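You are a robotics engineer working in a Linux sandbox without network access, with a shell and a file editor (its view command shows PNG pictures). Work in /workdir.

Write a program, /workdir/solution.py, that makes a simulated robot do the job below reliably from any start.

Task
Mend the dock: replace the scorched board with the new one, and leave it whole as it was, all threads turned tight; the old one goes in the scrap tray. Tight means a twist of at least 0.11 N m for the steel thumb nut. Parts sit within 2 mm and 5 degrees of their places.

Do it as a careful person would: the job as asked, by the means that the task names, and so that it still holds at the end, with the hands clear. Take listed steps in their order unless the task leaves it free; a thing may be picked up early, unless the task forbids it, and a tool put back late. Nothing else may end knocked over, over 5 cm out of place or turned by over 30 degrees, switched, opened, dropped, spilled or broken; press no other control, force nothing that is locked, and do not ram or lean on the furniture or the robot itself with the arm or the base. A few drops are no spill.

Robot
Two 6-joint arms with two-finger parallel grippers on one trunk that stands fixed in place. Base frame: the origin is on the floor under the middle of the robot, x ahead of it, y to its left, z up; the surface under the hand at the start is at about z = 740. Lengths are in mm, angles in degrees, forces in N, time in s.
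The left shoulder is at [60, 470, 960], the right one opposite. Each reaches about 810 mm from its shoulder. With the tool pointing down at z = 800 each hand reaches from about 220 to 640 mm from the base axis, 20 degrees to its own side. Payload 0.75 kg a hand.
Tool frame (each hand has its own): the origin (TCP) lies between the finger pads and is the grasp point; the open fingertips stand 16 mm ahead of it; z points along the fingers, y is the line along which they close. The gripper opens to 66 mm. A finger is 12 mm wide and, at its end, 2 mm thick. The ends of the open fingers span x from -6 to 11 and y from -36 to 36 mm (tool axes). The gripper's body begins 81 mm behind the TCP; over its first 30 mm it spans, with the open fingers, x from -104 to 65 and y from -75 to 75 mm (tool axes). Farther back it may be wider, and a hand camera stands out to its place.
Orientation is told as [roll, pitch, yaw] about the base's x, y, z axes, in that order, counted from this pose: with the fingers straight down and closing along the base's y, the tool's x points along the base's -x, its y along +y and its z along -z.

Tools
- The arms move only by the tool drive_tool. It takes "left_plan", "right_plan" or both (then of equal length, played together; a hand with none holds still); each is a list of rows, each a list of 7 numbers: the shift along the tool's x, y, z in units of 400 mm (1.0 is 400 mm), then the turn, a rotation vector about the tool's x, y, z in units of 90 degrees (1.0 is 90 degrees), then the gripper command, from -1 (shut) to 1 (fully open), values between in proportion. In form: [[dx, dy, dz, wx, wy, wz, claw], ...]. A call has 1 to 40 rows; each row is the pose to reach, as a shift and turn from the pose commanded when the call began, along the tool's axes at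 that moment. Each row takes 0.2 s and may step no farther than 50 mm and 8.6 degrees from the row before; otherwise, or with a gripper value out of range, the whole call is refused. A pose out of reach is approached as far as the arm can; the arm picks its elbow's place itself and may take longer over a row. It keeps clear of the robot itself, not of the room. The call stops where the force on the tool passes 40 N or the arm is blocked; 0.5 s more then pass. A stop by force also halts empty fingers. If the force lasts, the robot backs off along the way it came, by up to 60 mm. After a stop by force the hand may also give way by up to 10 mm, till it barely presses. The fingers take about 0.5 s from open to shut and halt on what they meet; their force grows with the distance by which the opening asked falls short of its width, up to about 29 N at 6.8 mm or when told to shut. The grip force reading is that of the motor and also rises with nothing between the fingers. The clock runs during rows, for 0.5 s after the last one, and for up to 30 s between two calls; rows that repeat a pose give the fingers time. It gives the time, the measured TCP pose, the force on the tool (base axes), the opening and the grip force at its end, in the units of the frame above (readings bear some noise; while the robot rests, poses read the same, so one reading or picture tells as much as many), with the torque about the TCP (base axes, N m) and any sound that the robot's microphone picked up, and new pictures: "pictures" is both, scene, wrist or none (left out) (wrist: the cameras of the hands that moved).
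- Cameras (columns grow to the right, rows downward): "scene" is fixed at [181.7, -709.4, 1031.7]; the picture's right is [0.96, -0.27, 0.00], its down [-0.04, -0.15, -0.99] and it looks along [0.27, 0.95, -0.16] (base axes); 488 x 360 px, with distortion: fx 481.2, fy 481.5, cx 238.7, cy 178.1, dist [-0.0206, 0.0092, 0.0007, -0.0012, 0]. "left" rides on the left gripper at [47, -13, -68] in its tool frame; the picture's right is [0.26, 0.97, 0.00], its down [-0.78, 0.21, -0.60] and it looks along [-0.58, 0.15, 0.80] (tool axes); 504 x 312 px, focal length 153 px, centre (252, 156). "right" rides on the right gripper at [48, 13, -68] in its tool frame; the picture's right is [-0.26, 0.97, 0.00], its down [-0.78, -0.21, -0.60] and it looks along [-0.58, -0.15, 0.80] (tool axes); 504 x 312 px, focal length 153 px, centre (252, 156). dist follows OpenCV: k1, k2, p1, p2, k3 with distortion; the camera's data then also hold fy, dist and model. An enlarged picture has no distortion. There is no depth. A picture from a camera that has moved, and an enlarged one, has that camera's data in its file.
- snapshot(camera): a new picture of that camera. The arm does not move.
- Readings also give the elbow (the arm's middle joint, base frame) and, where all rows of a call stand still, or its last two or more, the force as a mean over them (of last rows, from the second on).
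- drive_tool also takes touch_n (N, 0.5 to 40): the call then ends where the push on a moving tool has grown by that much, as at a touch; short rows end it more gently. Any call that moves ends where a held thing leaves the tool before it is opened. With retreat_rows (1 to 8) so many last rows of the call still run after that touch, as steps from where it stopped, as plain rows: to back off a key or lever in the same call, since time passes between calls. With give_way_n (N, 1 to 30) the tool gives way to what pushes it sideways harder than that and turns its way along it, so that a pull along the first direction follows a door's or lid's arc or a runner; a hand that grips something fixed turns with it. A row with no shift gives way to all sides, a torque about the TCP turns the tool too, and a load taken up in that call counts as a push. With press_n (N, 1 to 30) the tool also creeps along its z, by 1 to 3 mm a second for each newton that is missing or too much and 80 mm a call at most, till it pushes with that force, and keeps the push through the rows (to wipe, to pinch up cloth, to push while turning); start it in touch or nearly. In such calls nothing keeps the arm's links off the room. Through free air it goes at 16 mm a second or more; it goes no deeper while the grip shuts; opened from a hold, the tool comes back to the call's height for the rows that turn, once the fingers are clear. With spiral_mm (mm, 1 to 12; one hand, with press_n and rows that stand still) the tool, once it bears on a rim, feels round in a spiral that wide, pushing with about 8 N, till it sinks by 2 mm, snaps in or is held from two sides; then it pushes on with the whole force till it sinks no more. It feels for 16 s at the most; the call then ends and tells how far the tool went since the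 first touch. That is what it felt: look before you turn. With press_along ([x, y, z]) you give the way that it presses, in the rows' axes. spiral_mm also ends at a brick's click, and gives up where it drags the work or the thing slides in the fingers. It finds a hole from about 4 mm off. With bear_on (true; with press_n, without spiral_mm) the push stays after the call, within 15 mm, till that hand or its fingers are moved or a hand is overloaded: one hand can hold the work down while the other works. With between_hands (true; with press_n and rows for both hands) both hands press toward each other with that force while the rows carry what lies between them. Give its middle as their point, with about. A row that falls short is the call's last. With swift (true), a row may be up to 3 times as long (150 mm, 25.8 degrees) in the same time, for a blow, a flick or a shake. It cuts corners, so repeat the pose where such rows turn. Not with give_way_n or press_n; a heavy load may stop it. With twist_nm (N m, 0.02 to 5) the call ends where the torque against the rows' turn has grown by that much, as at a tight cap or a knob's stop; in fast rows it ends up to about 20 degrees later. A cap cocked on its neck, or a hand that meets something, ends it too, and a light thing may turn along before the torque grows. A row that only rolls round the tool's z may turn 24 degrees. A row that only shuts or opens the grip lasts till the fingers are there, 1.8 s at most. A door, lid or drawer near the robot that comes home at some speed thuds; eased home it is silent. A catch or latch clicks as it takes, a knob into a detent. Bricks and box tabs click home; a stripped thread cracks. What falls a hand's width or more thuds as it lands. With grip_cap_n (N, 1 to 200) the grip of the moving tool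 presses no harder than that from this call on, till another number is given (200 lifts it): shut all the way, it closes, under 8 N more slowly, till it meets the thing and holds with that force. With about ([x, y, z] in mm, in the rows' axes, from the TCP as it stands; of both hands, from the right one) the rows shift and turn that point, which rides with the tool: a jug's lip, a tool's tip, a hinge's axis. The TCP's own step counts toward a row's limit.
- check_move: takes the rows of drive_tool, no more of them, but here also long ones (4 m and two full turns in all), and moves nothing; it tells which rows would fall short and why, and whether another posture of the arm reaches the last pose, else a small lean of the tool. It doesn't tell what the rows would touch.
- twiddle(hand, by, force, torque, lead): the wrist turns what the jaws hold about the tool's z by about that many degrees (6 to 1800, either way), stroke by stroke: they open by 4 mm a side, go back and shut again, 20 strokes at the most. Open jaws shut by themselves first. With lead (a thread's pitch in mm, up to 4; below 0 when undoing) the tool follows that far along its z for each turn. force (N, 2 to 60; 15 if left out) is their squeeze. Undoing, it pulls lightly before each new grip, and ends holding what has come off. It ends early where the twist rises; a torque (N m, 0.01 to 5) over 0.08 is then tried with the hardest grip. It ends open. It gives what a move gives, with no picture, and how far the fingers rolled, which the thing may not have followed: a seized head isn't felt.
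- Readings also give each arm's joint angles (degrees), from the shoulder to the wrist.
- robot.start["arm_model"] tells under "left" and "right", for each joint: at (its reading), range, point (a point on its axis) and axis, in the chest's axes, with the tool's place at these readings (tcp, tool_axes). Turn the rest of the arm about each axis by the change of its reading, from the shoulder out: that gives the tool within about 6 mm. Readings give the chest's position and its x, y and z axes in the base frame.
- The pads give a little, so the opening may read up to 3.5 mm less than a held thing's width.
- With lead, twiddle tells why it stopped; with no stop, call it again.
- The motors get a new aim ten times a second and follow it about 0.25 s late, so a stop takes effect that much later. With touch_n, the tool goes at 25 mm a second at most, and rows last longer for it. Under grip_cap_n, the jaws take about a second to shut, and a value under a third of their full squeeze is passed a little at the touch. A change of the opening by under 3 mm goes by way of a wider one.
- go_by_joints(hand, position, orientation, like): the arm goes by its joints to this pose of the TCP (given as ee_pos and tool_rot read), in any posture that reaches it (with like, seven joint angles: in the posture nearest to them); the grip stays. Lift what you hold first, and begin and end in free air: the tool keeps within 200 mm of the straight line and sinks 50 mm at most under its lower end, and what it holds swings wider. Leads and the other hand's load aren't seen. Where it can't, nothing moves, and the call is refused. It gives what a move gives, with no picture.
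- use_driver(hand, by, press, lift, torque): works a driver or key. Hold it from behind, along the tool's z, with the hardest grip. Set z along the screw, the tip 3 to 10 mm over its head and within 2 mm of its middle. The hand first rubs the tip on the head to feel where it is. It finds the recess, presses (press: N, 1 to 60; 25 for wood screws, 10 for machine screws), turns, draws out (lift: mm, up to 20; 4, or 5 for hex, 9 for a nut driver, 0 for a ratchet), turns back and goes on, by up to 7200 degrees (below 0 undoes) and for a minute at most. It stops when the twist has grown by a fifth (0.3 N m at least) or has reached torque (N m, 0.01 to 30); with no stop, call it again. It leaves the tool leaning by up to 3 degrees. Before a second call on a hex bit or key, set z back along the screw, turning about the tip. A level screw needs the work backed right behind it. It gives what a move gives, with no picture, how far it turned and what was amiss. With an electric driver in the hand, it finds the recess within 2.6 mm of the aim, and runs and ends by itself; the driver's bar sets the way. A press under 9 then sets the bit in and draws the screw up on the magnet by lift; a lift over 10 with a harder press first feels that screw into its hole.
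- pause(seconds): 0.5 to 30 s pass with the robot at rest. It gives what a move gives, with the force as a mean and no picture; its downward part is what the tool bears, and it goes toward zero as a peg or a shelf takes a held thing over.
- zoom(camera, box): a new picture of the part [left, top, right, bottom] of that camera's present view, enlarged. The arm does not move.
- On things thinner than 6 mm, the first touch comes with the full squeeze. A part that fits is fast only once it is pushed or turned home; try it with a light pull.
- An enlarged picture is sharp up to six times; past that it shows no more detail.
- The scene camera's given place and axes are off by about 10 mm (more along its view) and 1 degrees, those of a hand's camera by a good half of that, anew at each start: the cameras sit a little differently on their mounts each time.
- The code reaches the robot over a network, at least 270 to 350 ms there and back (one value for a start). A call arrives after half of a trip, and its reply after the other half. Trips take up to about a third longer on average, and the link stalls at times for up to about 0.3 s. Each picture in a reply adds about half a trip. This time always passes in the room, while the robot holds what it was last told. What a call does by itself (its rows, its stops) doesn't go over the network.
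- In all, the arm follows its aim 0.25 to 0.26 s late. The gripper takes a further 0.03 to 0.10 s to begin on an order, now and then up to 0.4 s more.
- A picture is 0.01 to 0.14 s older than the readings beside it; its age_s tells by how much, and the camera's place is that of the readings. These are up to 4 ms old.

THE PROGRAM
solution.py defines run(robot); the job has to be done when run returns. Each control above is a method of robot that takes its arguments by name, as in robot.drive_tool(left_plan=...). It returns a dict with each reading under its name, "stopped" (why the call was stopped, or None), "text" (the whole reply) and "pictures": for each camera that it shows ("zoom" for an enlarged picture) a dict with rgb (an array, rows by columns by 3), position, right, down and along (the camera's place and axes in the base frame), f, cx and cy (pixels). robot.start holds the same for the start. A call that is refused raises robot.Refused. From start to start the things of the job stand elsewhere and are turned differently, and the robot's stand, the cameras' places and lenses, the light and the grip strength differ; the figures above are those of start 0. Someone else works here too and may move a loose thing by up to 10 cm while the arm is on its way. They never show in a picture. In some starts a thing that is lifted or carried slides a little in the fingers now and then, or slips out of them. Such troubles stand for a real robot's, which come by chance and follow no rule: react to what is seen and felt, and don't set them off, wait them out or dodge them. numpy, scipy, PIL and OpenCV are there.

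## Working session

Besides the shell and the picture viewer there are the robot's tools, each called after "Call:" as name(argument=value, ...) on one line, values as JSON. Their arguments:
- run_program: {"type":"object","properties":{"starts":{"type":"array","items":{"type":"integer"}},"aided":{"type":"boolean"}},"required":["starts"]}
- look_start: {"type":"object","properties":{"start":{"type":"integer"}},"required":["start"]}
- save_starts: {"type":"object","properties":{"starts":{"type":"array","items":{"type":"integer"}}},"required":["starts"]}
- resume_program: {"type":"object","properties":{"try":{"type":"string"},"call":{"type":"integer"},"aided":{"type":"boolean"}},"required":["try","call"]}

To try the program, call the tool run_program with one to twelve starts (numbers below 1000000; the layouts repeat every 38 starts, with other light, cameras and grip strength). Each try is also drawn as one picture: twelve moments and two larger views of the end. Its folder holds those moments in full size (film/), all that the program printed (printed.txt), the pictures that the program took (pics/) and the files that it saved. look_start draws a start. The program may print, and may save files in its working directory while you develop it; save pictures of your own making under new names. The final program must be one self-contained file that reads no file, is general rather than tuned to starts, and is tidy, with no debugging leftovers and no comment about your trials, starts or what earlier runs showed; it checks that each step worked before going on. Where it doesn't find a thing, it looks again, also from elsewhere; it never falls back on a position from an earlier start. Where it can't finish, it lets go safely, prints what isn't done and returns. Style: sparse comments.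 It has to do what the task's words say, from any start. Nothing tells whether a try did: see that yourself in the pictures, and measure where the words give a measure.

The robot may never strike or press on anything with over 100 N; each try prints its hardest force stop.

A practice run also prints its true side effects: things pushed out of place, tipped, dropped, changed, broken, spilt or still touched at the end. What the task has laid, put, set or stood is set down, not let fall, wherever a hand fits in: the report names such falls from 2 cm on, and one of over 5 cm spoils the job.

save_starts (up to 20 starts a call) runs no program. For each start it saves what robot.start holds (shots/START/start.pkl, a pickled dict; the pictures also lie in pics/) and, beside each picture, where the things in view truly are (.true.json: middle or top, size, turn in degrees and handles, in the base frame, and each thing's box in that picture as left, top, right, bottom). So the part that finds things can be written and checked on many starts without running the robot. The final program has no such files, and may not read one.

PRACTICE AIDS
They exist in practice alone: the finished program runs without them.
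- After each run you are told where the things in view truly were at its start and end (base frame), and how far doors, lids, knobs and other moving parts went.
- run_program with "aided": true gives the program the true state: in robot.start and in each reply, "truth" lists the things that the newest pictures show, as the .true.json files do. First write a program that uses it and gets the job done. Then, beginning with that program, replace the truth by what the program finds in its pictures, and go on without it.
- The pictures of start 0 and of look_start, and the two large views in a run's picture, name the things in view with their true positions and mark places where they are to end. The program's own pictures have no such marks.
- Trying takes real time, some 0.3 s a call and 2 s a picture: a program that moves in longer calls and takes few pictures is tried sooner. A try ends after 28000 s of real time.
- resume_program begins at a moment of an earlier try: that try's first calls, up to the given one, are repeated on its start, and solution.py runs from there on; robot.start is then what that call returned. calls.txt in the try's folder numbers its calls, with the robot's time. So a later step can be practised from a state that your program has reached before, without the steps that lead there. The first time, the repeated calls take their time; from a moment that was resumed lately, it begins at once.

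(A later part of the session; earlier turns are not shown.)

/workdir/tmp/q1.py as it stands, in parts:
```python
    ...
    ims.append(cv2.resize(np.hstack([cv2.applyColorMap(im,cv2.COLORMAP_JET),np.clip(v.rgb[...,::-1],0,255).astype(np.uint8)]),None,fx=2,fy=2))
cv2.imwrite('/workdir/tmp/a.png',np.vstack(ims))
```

Call:
run_program(starts=[1002,1003,1004,1005,1006,1007,1008,1009,1010,1011,1012,1013])

```text
start 1002: the program ran to its end; ended at 1213 s after 793 calls; force stops 0; side effects: none; picture: runs/065_start1002/film.png
truly, at the start (base frame, mm): new board middle [277.0, 155.0, 748.0], turned 169.0 degrees; dock cover middle [430.0, 95.0, 768.0], turned -90.0 degrees; steel thumb nut middle [430.0, 150.0, 784.0], turned -90.0 degrees; steel thumb nut middle [430.0, 45.0, 784.0], turned -90.0 degrees; scrap tray top [537.0, 181.0, 744.0], turned -85.0 degrees; dock base middle [430.0, 95.0, 766.0], turned -90.0 degrees; scrap tray middle [537.0, 181.0, 750.0], turned -85.0 degrees
truly, at the end (base frame, mm): new board middle [430.0, 96.0, 765.0], turned -91.0 degrees; dock cover middle [430.0, 95.0, 768.0], turned -90.0 degrees; steel thumb nut middle [431.0, 150.0, 784.0], turned -78.0 degrees; steel thumb nut middle [429.0, 45.0, 784.0], turned -80.0 degrees; scorched board middle [538.0, 181.0, 752.0], turned -85.0 degrees; scrap tray top [537.0, 181.0, 744.0], turned -85.0 degrees; middle frame middle [540.0, -430.0, 751.0], turned -92.0 degrees; scrap tray middle [537.0, 181.0, 750.0], turned -85.0 degrees; dock base middle [430.0, 95.0, 766.0], turned -91.0 degrees; back shell middle [545.0, -650.0, 763.0], turned -90.0 degrees
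A thumb nut is down and has borne 0.13 N m.
A thumb nut is down and has borne 0.21 N m.
The dock is mended.

start 1003: the program ran to its end; ended at 1274 s after 807 calls; force stops 0; side effects: none; picture: runs/065_start1003/film.png
truly, at the start (base frame, mm): new board middle [540.0, -2.0, 748.0], turned 139.0 degrees; dock cover middle [430.0, -5.0, 768.0], turned -90.0 degrees; steel thumb nut middle [430.0, 50.0, 784.0], turned -90.0 degrees; steel thumb nut middle [430.0, -55.0, 784.0], turned -90.0 degrees; scrap tray top [531.0, 131.0, 744.0], turned -84.0 degrees; dock base middle [430.0, -5.0, 766.0], turned -90.0 degrees; scrap tray middle [531.0, 131.0, 750.0], turned -84.0 degrees; middle frame middle [540.0, -530.0, 751.0], turned -92.0 degrees; dock leaflet middle [767.0, -45.0, 873.0], turned -94.0 degrees
truly, at the end (base frame, mm): dock cover middle [429.0, -6.0, 768.0], turned -91.0 degrees; steel thumb nut middle [429.0, -55.0, 784.0], turned -81.0 degrees; scorched board middle [533.0, 130.0, 752.0], turned -84.0 degrees; scrap tray top [531.0, 131.0, 744.0], turned -84.0 degrees; middle frame middle [540.0, -530.0, 751.0], turned -92.0 degrees; scrap tray middle [531.0, 131.0, 750.0], turned -84.0 degrees
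A thumb nut is down and has borne 0.13 N m.
A thumb nut is down and has borne 0.13 N m.
The dock is mended.

start 1004: the program ran to its end; ended at 1266 s after 816 calls; force stops 0; side effects: none; picture: runs/065_start1004/film.png
truly, at the start (base frame, mm): new board middle [287.0, 232.0, 748.0], turned -87.0 degrees; dock cover middle [380.0, 95.0, 768.0], turned -90.0 degrees; steel thumb nut middle [380.0, 150.0, 784.0], turned -90.0 degrees; steel thumb nut middle [380.0, 45.0, 784.0], turned -90.0 degrees; scrap tray top [501.0, 213.0, 744.0], turned -101.0 degrees; dock base middle [380.0, 95.0, 766.0], turned -90.0 degrees; scrap tray middle [501.0, 213.0, 750.0], turned -101.0 degrees; dock leaflet middle [697.0, 39.0, 873.0], turned -97.0 degrees
truly, at the end (base frame, mm): new board middle [380.0, 95.0, 765.0], turned -90.0 degrees; dock cover middle [379.0, 94.0, 768.0], turned -90.0 degrees; steel thumb nut middle [381.0, 150.0, 784.0], turned -72.0 degrees; steel thumb nut middle [380.0, 45.0, 784.0], turned -82.0 degrees; scorched board middle [499.0, 214.0, 752.0], turned -100.0 degrees; scrap tray top [502.0, 213.0, 744.0], turned -101.0 degrees; middle frame middle [490.0, -430.0, 751.0], turned -92.0 degrees; scrap tray middle [502.0, 213.0, 750.0], turned -101.0 degrees; dock base middle [380.0, 95.0, 766.0], turned -91.0 degrees; back shell middle [495.0, -650.0, 763.0], turned -90.0 degrees; screen unit middle [620.0, -440.0, 746.0], turned -88.0 degrees
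A thumb nut is down and has borne 0.13 N m.
A thumb nut is down and has borne 0.13 N m.
The dock is mended.

start 1005: the program ran to its end; ended at 1342 s after 856 calls; force stops 0; side effects: none; picture: runs/065_start1005/film.png
truly, at the start (base frame, mm): new board middle [330.0, -146.0, 748.0], turned -2.0 degrees; dock cover middle [430.0, -5.0, 768.0], turned -90.0 degrees; steel thumb nut middle [430.0, 50.0, 784.0], turned -90.0 degrees; steel thumb nut middle [430.0, -55.0, 784.0], turned -90.0 degrees; scrap tray top [307.0, 32.0, 744.0], turned -103.0 degrees; dock base middle [430.0, -5.0, 766.0], turned -90.0 degrees; dock leaflet middle [635.0, -71.0, 873.0], turned -81.0 degrees; scrap tray middle [307.0, 32.0, 750.0], turned -103.0 degrees
truly, at the end (base frame, mm): new board middle [430.0, -4.0, 765.0], turned -91.0 degrees; dock cover middle [430.0, -5.0, 768.0], turned -91.0 degrees; steel thumb nut middle [430.0, 50.0, 784.0], turned -83.0 degrees; steel thumb nut middle [430.0, -55.0, 784.0], turned -85.0 degrees; scorched board middle [307.0, 35.0, 752.0], turned -102.0 degrees; scrap tray top [308.0, 32.0, 744.0], turned -103.0 degrees; middle frame middle [540.0, -530.0, 751.0], turned -92.0 degrees; scrap tray middle [308.0, 32.0, 750.0], turned -103.0 degrees
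Trying again: the left arm fell short (stopped in row 7 (left hand): the held thing left the tool; the commanded pose is now the measured one).
Trying again: the left arm fell short (stopped in row 2 (left hand): the held thing left the tool; the commanded pose is now the measured one).
Trying again: the right arm fell short (stopped in row 8 (right hand): the held thing left the tool; the commanded pose is now the measured one).
A thumb nut is down and has borne 0.21 N m.
A thumb nut is down and has borne 0.13 N m.
The dock is mended.

start 1006: the program ran to its end; ended at 1256 s after 799 calls; force stops 0; side effects: none; picture: runs/065_start1006/film.png
truly, at the start (base frame, mm): new board middle [294.0, 60.0, 748.0], turned 27.0 degrees; dock cover middle [430.0, 95.0, 768.0], turned -90.0 degrees; steel thumb nut middle [430.0, 150.0, 784.0], turned -90.0 degrees; steel thumb nut middle [430.0, 45.0, 784.0], turned -90.0 degrees; scrap tray top [580.0, 149.0, 744.0], turned -106.0 degrees; dock base middle [430.0, 95.0, 766.0], turned -90.0 degrees; scrap tray middle [580.0, 149.0, 750.0], turned -106.0 degrees
truly, at the end (base frame, mm): new board middle [430.0, 96.0, 765.0], turned -90.0 degrees; dock cover middle [430.0, 94.0, 768.0], turned -90.0 degrees; steel thumb nut middle [430.0, 150.0, 784.0], turned -69.0 degrees; steel thumb nut middle [430.0, 45.0, 784.0], turned -80.0 degrees; scorched board middle [580.0, 147.0, 752.0], turned -86.0 degrees; scrap tray top [581.0, 149.0, 744.0], turned -106.0 degrees; middle frame middle [540.0, -430.0, 751.0], turned -92.0 degrees; dock base middle [430.0, 95.0, 766.0], turned -90.0 degrees; back shell middle [545.0, -650.0, 763.0], turned -90.0 degrees
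A thumb nut is down and has borne 0.21 N m.
A thumb nut is down and has borne 0.21 N m.
The dock is mended.

start 1007: the program ran to its end; ended at 1422 s after 871 calls; force stops 0; side effects: none; picture: runs/065_start1007/film.png
truly, at the start (base frame, mm): new board middle [470.0, -49.0, 748.0], turned 99.0 degrees; dock cover middle [530.0, 95.0, 768.0], turned -90.0 degrees; steel thumb nut middle [530.0, 150.0, 784.0], turned -90.0 degrees; steel thumb nut middle [530.0, 45.0, 784.0], turned -90.0 degrees; scrap tray top [403.0, 148.0, 744.0], turned -130.0 degrees; scrap tray middle [403.0, 148.0, 750.0], turned -130.0 degrees; dock base middle [530.0, 95.0, 766.0], turned -90.0 degrees
truly, at the end (base frame, mm): new board middle [530.0, 95.0, 765.0], turned -90.0 degrees; dock cover middle [530.0, 95.0, 768.0], turned -90.0 degrees; steel thumb nut middle [530.0, 150.0, 784.0], turned -61.0 degrees; steel thumb nut middle [530.0, 45.0, 784.0], turned -42.0 degrees; scorched board middle [402.0, 147.0, 752.0], turned -130.0 degrees; scrap tray top [403.0, 148.0, 744.0], turned -130.0 degrees; scrap tray middle [403.0, 148.0, 750.0], turned -130.0 degrees; middle frame middle [640.0, -430.0, 751.0], turned -92.0 degrees
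A thumb nut is down and has borne 0.13 N m.
Trying again: the left arm fell short (stopped in row 10 (left hand): the held thing left the tool; the commanded pose is now the measured one).
A thumb nut is down and has borne 0.13 N m.
The dock is mended.

start 1008: the program ran to its end; ended at 1251 s after 807 calls; force stops 0; side effects: none; picture: runs/065_start1008/film.png
truly, at the start (base frame, mm): new board middle [280.0, 61.0, 748.0], turned 120.0 degrees; dock cover middle [430.0, 45.0, 768.0], turned -90.0 degrees; steel thumb nut middle [430.0, 100.0, 784.0], turned -90.0 degrees; steel thumb nut middle [430.0, -5.0, 784.0], turned -90.0 degrees; scrap tray top [561.0, 200.0, 744.0], turned -90.0 degrees; scrap tray middle [561.0, 200.0, 750.0], turned -90.0 degrees; dock base middle [430.0, 45.0, 766.0], turned -90.0 degrees
truly, at the end (base frame, mm): dock cover middle [430.0, 44.0, 768.0], turned -90.0 degrees; steel thumb nut middle [431.0, 100.0, 784.0], turned -76.0 degrees; steel thumb nut middle [429.0, -5.0, 784.0], turned -81.0 degrees; scorched board middle [563.0, 202.0, 752.0], turned -90.0 degrees; scrap tray top [561.0, 200.0, 744.0], turned -90.0 degrees; middle frame middle [540.0, -480.0, 751.0], turned -92.0 degrees; scrap tray middle [561.0, 200.0, 750.0], turned -90.0 degrees; dock base middle [430.0, 45.0, 766.0], turned -91.0 degrees
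A thumb nut is down and has borne 0.13 N m.
A thumb nut is down and has borne 0.13 N m.
The dock is mended.

start 1009: the program ran to its end; ended at 1233 s after 776 calls; force stops 0; side effects: none; picture: runs/065_start1009/film.png
truly, at the start (base frame, mm): new board middle [380.0, 70.0, 748.0], turned -63.0 degrees; dock cover middle [480.0, 95.0, 768.0], turned -90.0 degrees; steel thumb nut middle [480.0, 150.0, 784.0], turned -90.0 degrees; steel thumb nut middle [480.0, 45.0, 784.0], turned -90.0 degrees; scrap tray top [530.0, 233.0, 744.0], turned -11.0 degrees; scrap tray middle [530.0, 233.0, 750.0], turned -11.0 degrees; dock base middle [480.0, 95.0, 766.0], turned -90.0 degrees
truly, at the end (base frame, mm): dock cover middle [479.0, 96.0, 768.0], turned -91.0 degrees; steel thumb nut middle [481.0, 150.0, 784.0], turned -67.0 degrees; steel thumb nut middle [480.0, 45.0, 784.0], turned -73.0 degrees; scorched board middle [530.0, 233.0, 752.0], turned -11.0 degrees; scrap tray top [530.0, 233.0, 744.0], turned -11.0 degrees; scrap tray middle [530.0, 233.0, 750.0], turned -11.0 degrees; middle frame middle [590.0, -430.0, 751.0], turned -92.0 degrees; dock base middle [480.0, 95.0, 766.0], turned -91.0 degrees
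Trying again: the cover was not where it had been.
A thumb nut is down and has borne 0.13 N m.
A thumb nut is down and has borne 0.21 N m.
The dock is mended.

start 1010: the program ran to its end; ended at 1310 s after 814 calls; force stops 0; side effects: none; picture: runs/065_start1010/film.png
truly, at the start (base frame, mm): new board middle [344.0, -220.0, 748.0], turned -118.0 degrees; dock cover middle [430.0, -55.0, 768.0], turned -90.0 degrees; steel thumb nut middle [430.0, 0.0, 784.0], turned -90.0 degrees; steel thumb nut middle [430.0, -105.0, 784.0], turned -90.0 degrees; scrap tray top [573.0, 86.0, 744.0], turned -81.0 degrees; dock base middle [430.0, -55.0, 766.0], turned -90.0 degrees; scrap tray middle [573.0, 86.0, 750.0], turned -81.0 degrees
truly, at the end (base frame, mm): new board middle [430.0, -54.0, 765.0], turned -91.0 degrees; dock cover middle [429.0, -54.0, 768.0], turned -91.0 degrees; steel thumb nut middle [431.0, 0.0, 784.0], turned -65.0 degrees; steel thumb nut middle [430.0, -105.0, 784.0], turned -69.0 degrees; scorched board middle [574.0, 88.0, 752.0], turned -80.0 degrees; scrap tray top [573.0, 86.0, 744.0], turned -81.0 degrees; middle frame middle [540.0, -580.0, 751.0], turned -92.0 degrees; dock base middle [430.0, -55.0, 766.0], turned -91.0 degrees
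A thumb nut is down and has borne 0.13 N m.
A thumb nut is down and has borne 0.13 N m.
The dock is mended.

start 1011: the program ran to its end; ended at 1106 s after 732 calls; force stops 0; side effects: none; picture: runs/065_start1011/film.png
truly, at the start (base frame, mm): new board middle [334.0, -82.0, 748.0], turned -73.0 degrees; dock cover middle [380.0, 95.0, 768.0], turned -90.0 degrees; steel thumb nut middle [380.0, 150.0, 784.0], turned -90.0 degrees; steel thumb nut middle [380.0, 45.0, 784.0], turned -90.0 degrees; scrap tray top [505.0, 134.0, 744.0], turned -99.0 degrees; dock base middle [380.0, 95.0, 766.0], turned -90.0 degrees; scrap tray middle [505.0, 134.0, 750.0], turned -99.0 degrees
truly, at the end (base frame, mm): new board middle [380.0, 96.0, 765.0], turned -91.0 degrees; dock cover middle [380.0, 94.0, 768.0], turned -91.0 degrees; steel thumb nut middle [381.0, 150.0, 784.0], turned -78.0 degrees; steel thumb nut middle [379.0, 45.0, 784.0], turned -82.0 degrees; scrap tray top [505.0, 134.0, 744.0], turned -99.0 degrees; middle frame middle [490.0, -430.0, 751.0], turned -92.0 degrees; dock base middle [380.0, 95.0, 766.0], turned -91.0 degrees; back shell middle [495.0, -650.0, 763.0], turned -90.0 degrees; screen unit middle [620.0, -440.0, 746.0], turned -88.0 degrees; scrap tray middle [505.0, 134.0, 750.0], turned -99.0 degrees
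A thumb nut is down and has borne 0.21 N m.
A thumb nut is down and has borne 0.21 N m.
The dock is mended.

start 1012: the program ran to its end; ended at 1295 s after 834 calls; force stops 0; side effects: none; picture: runs/065_start1012/film.png
truly, at the start (base frame, mm): new board middle [309.0, 288.0, 748.0], turned -7.0 degrees; dock cover middle [380.0, 145.0, 768.0], turned -90.0 degrees; steel thumb nut middle [380.0, 200.0, 784.0], turned -90.0 degrees; steel thumb nut middle [380.0, 95.0, 784.0], turned -90.0 degrees; scrap tray top [485.0, 299.0, 744.0], turned -89.0 degrees; dock base middle [380.0, 145.0, 766.0], turned -90.0 degrees; scrap tray middle [485.0, 299.0, 750.0], turned -89.0 degrees; dock leaflet middle [694.0, 32.0, 873.0], turned -102.0 degrees
truly, at the end (base frame, mm): new board middle [380.0, 146.0, 765.0], turned -91.0 degrees; dock cover middle [380.0, 145.0, 768.0], turned -91.0 degrees; steel thumb nut middle [380.0, 200.0, 784.0], turned -74.0 degrees; steel thumb nut middle [379.0, 95.0, 784.0], turned -84.0 degrees; scorched board middle [486.0, 298.0, 752.0], turned -89.0 degrees; scrap tray top [485.0, 299.0, 744.0], turned -89.0 degrees; middle frame middle [490.0, -380.0, 751.0], turned -92.0 degrees; scrap tray middle [485.0, 299.0, 750.0], turned -89.0 degrees; dock base middle [380.0, 145.0, 766.0], turned -91.0 degrees; back shell middle [495.0, -600.0, 763.0], turned -90.0 degrees; screen unit middle [620.0, -390.0, 746.0], turned -88.0 degrees
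A thumb nut is down and has borne 0.13 N m.
A thumb nut is down and has borne 0.21 N m.
The dock is mended.

start 1013: the program ran to its end; ended at 1173 s after 755 calls; force stops 0; side effects: none; picture: runs/065_start1013/film.png
truly, at the start (base frame, mm): new board middle [279.0, -122.0, 748.0], turned 178.0 degrees; dock cover middle [430.0, 45.0, 768.0], turned -90.0 degrees; steel thumb nut middle [430.0, 100.0, 784.0], turned -90.0 degrees; steel thumb nut middle [430.0, -5.0, 784.0], turned -90.0 degrees; scrap tray top [549.0, 170.0, 744.0], turned -88.0 degrees; dock base middle [430.0, 45.0, 766.0], turned -90.0 degrees; scrap tray middle [549.0, 170.0, 750.0], turned -88.0 degrees
truly, at the end (base frame, mm): dock cover middle [429.0, 45.0, 768.0], turned -90.0 degrees; steel thumb nut middle [431.0, 100.0, 784.0], turned -95.0 degrees; steel thumb nut middle [429.0, -5.0, 784.0], turned -68.0 degrees; scorched board middle [551.0, 171.0, 752.0], turned -87.0 degrees; scrap tray top [549.0, 170.0, 744.0], turned -88.0 degrees; middle frame middle [540.0, -480.0, 751.0], turned -92.0 degrees; scrap tray middle [549.0, 170.0, 750.0], turned -88.0 degrees
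A thumb nut is down and has borne 0.21 N m.
A thumb nut is down and has borne 0.21 N m.
The dock is mended.
```

```bash
cd /workdir; ls runs/065_start1007 runs/065_start1007/film; ls runs/065_start1007/pics | tail -8; grep -n "left the tool" runs/065_start100[57]/calls.txt | cut -c1-300; head -5 runs/065_start1007/calls.txt | cut -c1-300
```

```text
runs/065_start1007:
calls.txt
film
film.png
pics
printed.txt
solution.py

runs/065_start1007/film:
00_0s.png
01_52s.png
02_90s.png
03_145s.png
04_234s.png
05_324s.png
06_503s.png
07_654s.png
08_809s.png
09_1004s.png
10_1175s.png
11_1422s.png
889_zoom.json
889_zoom.png
926_zoom.json
926_zoom.png
929_zoom.json
929_zoom.png
931_zoom.json
931_zoom.png
1 1.0 s go_by_joints
2 3.7 s drive_tool
3 4.8 s go_by_joints
4 8.3 s drive_tool
5 10.5 s drive_tool
```

View /workdir/runs/065_start1003/film.png

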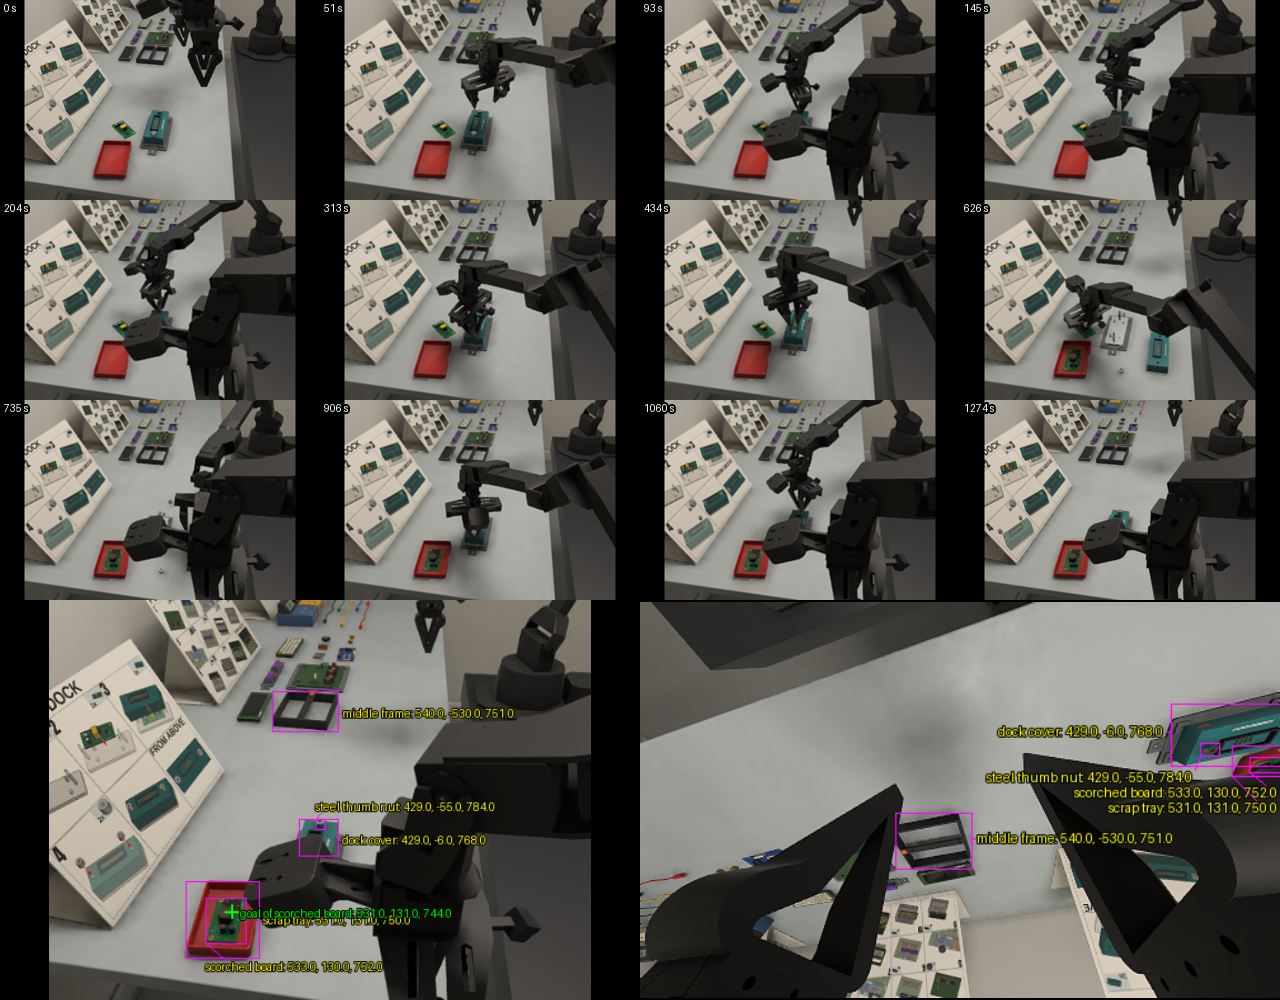

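```bash
cd /workdir; ls runs/065_start1003/pics | grep png | tr '\n' ' '; cat > tmp/cs.py <<'E'
# contact sheet of a run's saved pictures: cs.py cols width RUN[:from:to]...
import sys,glob,cv2,numpy as np,os
cols,w=int(sys.argv[1]),int(sys.argv[2]); ims=[]
for a in sys.argv[3:]:
    r,*rng=a.split(':'); lo,hi=map(int,rng) if rng else (1,99999)
    fs=sorted(glob.glob(f'/workdir/runs/{r}/pics/*.png'),key=lambda f:int(os.path.basename(f).split('_')[0]))
    for f in fs:
        n=int(os.path.basename(f).split('_')[0])
        if lo<=n<=hi:
            im=cv2.resize(cv2.imread(f),(w,w*312//504),interpolation=cv2.INTER_AREA)
            for c,t in (((0,0,0),3),((0,255,255),1)): cv2.putText(im,f'{r[9:]}:{n}',(2,11),0,0.38,c,t)
            ims.append(im)
while len(ims)%cols: ims.append(0*ims[0])
cv2.imwrite('/workdir/tmp/a.png',np.vstack([np.hstack(ims[k:k+cols]) for k in range(0,len(ims),cols)]))
E
python3 tmp/cs.py 7 210 065_start1003
```

```text
000_left.png 000_right.png 000_scene.png 008_zoom.png 011_zoom.png 013_zoom.png 014_zoom.png 017_zoom.png 018_zoom.png 019_zoom.png 021_zoom.png 024_zoom.png 026_zoom.png 027_zoom.png 028_zoom.png 031_zoom.png 036_zoom.png 038_zoom.png 041_zoom.png 042_zoom.png 043_zoom.png 045_zoom.png 048_zoom.png 050_zoom.png 051_zoom.png 052_zoom.png 055_zoom.png 056_zoom.png 058_zoom.png 061_zoom.png 067_zoom.png 070_zoom.png 073_zoom.png 159_zoom.png 162_zoom.png 164_zoom.png 191_zoom.png 193_zoom.png 196_zoom.png 199_zoom.png 211_zoom.png 217_zoom.png 220_zoom.png 222_zoom.png 296_zoom.png 300_zoom.png 302_zoom.png 327_zoom.png 329_zoom.png 331_zoom.png 334_zoom.png 346_zoom.png 349_zoom.png 352_zoom.png 356_zoom.png 370_zoom.png 372_zoom.png 376_zoom.png 388_zoom.png 391_zoom.png 394_zoom.png 395_zoom.png 399_zoom.png 407_zoom.png 410_zoom.png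 412_zoom.png 414_zoom.png 417_zoom.png 418_zoom.png 431_zoom.png 434_zoom.png 437_zoom.png 440_zoom.png 449_zoom.png 451_zoom.png 454_zoom.png 466_zoom.png 471_zoom.png 474_zoom.png 477_zoom.png 484_zoom.png 486_zoom.png 489_zoom.png 490_zoom.png 493_zoom.png 511_zoom.png 516_zoom.png 519_zoom.png 520_zoom.png 523_zoom.png 527_zoom.png 530_zoom.png 537_zoom.png 540_zoom.png 543_zoom.png 556_zoom.png 562_zoom.png 565_zoom.png 568_zoom.png 574_zoom.png 576_zoom.png 579_zoom.png 580_zoom.png 583_zoom.png 591_zoom.png 597_zoom.png 600_zoom.png 602_zoom.png 670_zoom.png 673_zoom.png 675_zoom.png 702_zoom.png 705_zoom.png 707_zoom.png 711_zoom.png 714_zoom.png 717_zoom.png 727_zoom.png 729_zoom.png 732_zoom.png 733_zoom.png 736_zoom.png 751_zoom.png 757_zoom.png 760_zoom.png 762_zoom.png 829_zoom.png 832_zoom.png 834_zoom.png 861_zoom.png 864_zoom.png 866_zoom.png 
```

View /workdir/tmp/a.png

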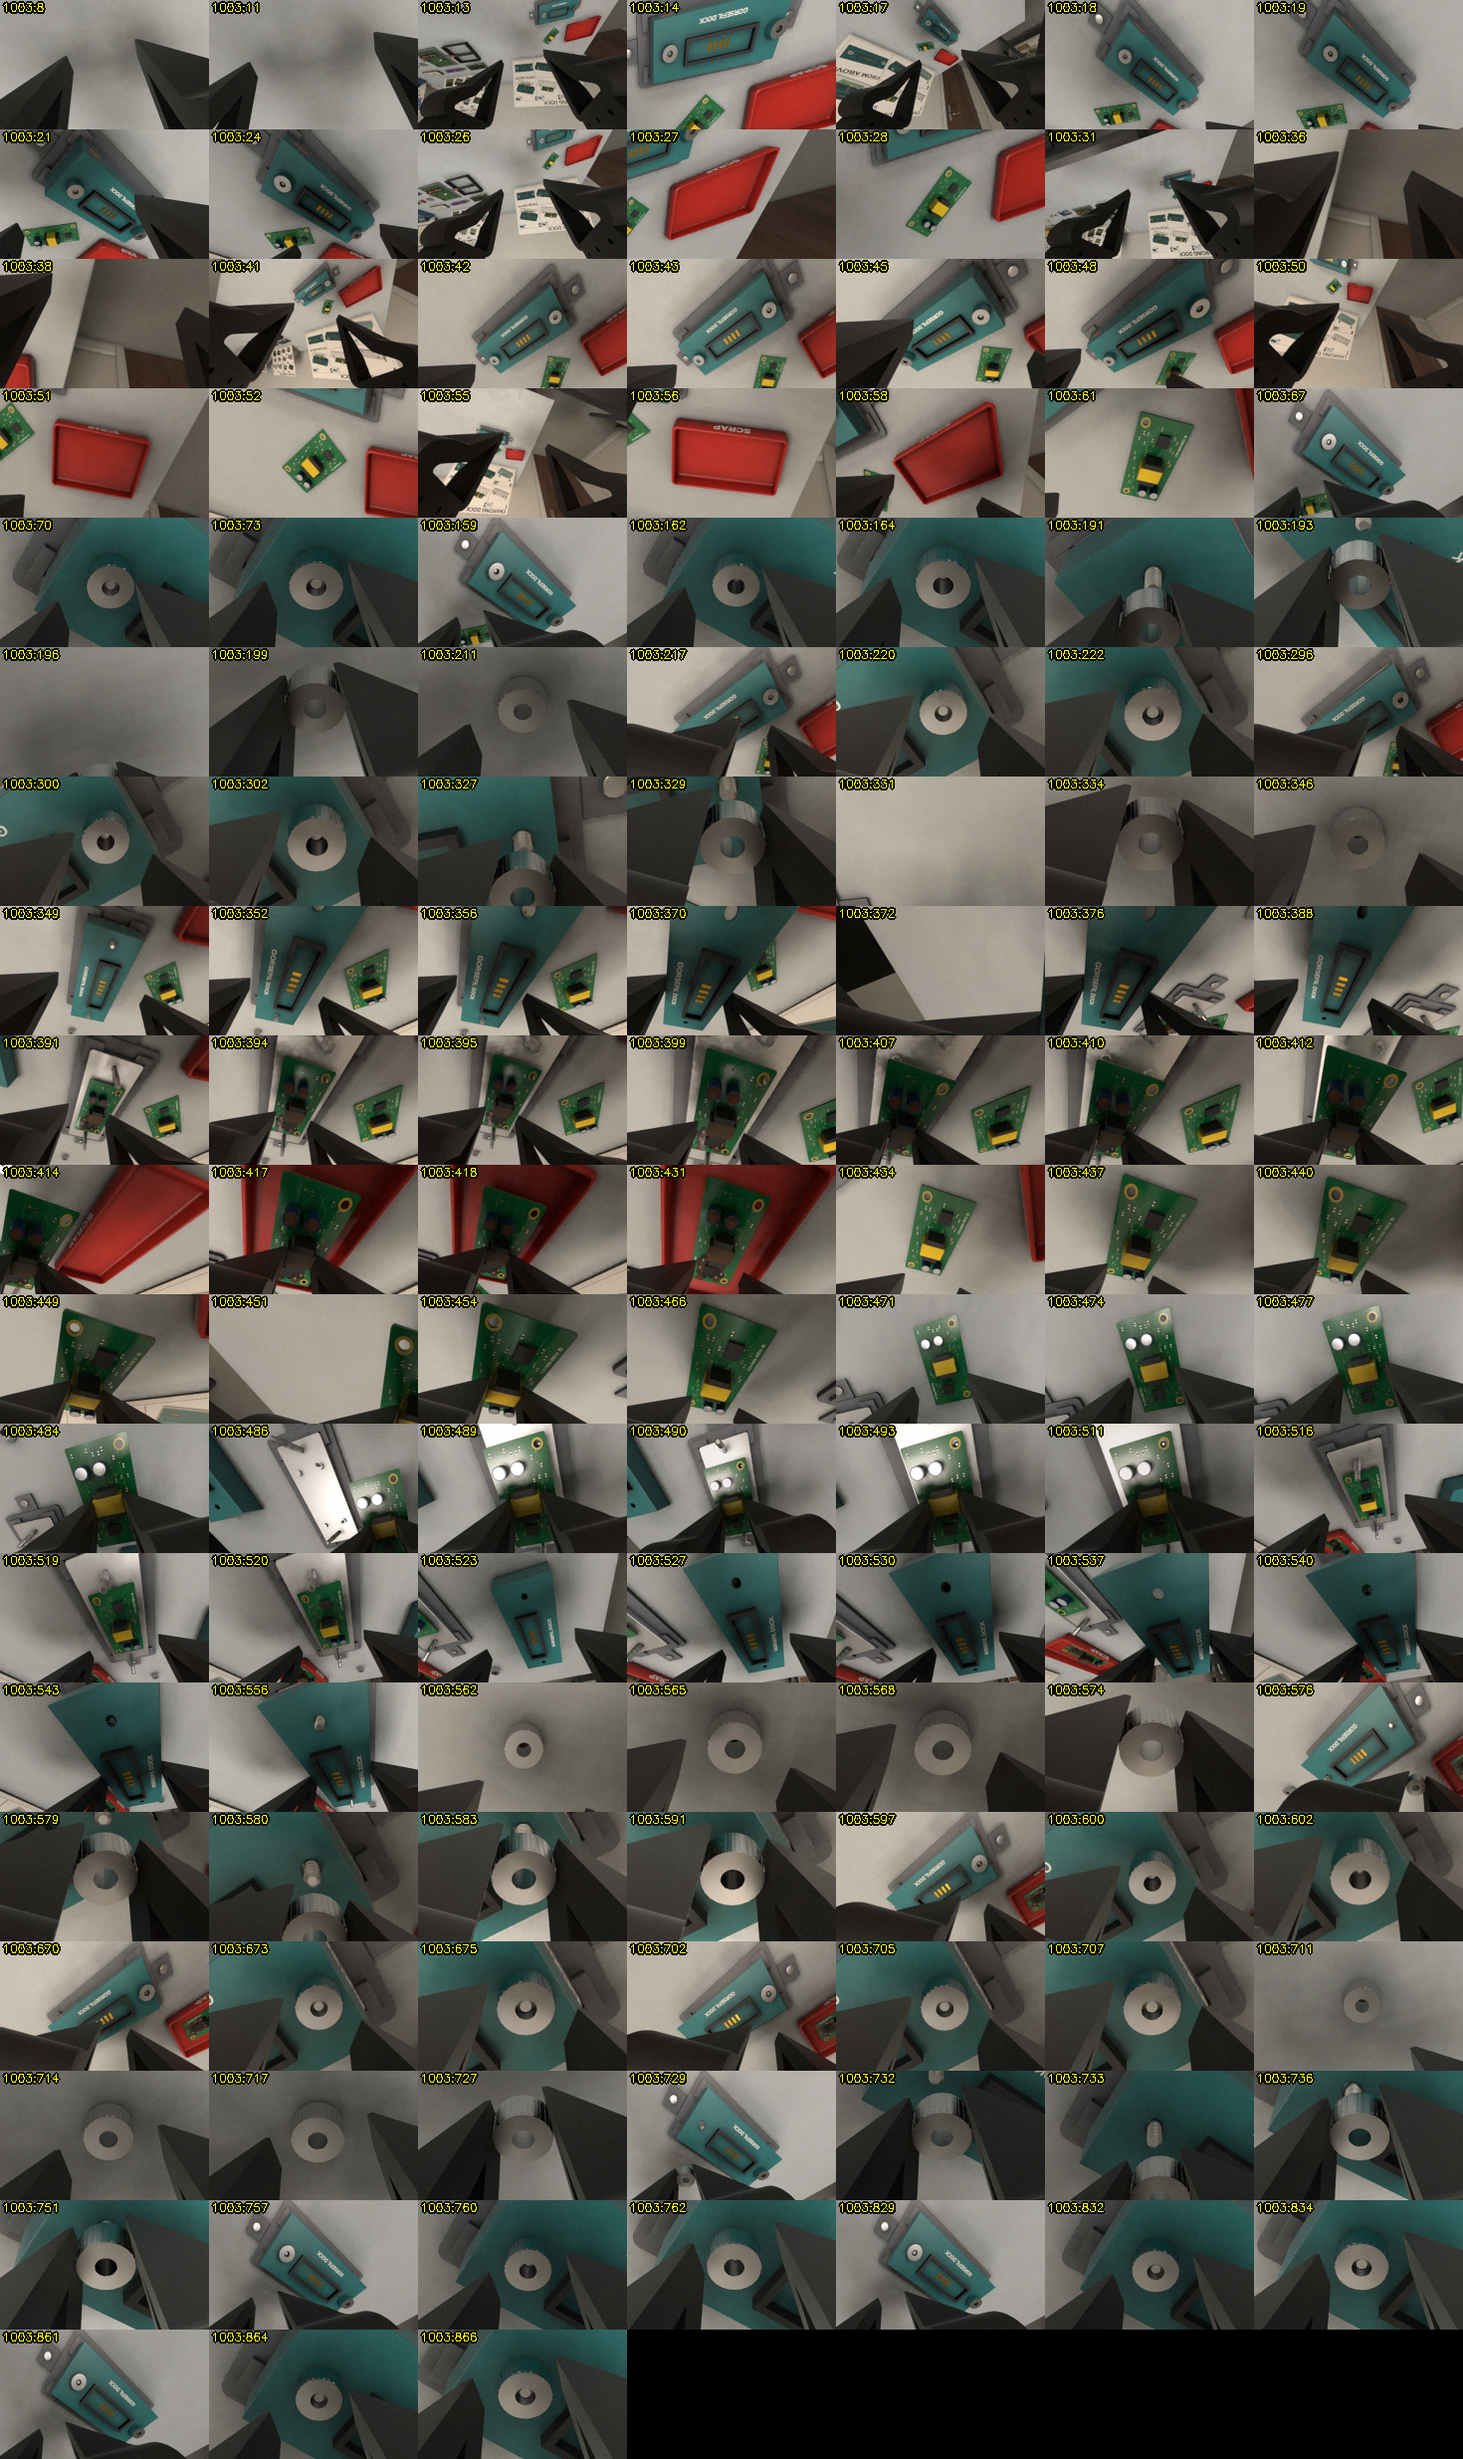

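```bash
cd /workdir; python3 tmp/cs.py 8 180 065_start1005:330:640 065_start1007:740:940; cp tmp/a.png tmp/b.png; python3 tmp/cs.py 8 180 065_start1008:455:505 065_start1009:430:480 065_start1011:385:425 065_start1013:415:465
```

```text
(no output)
```

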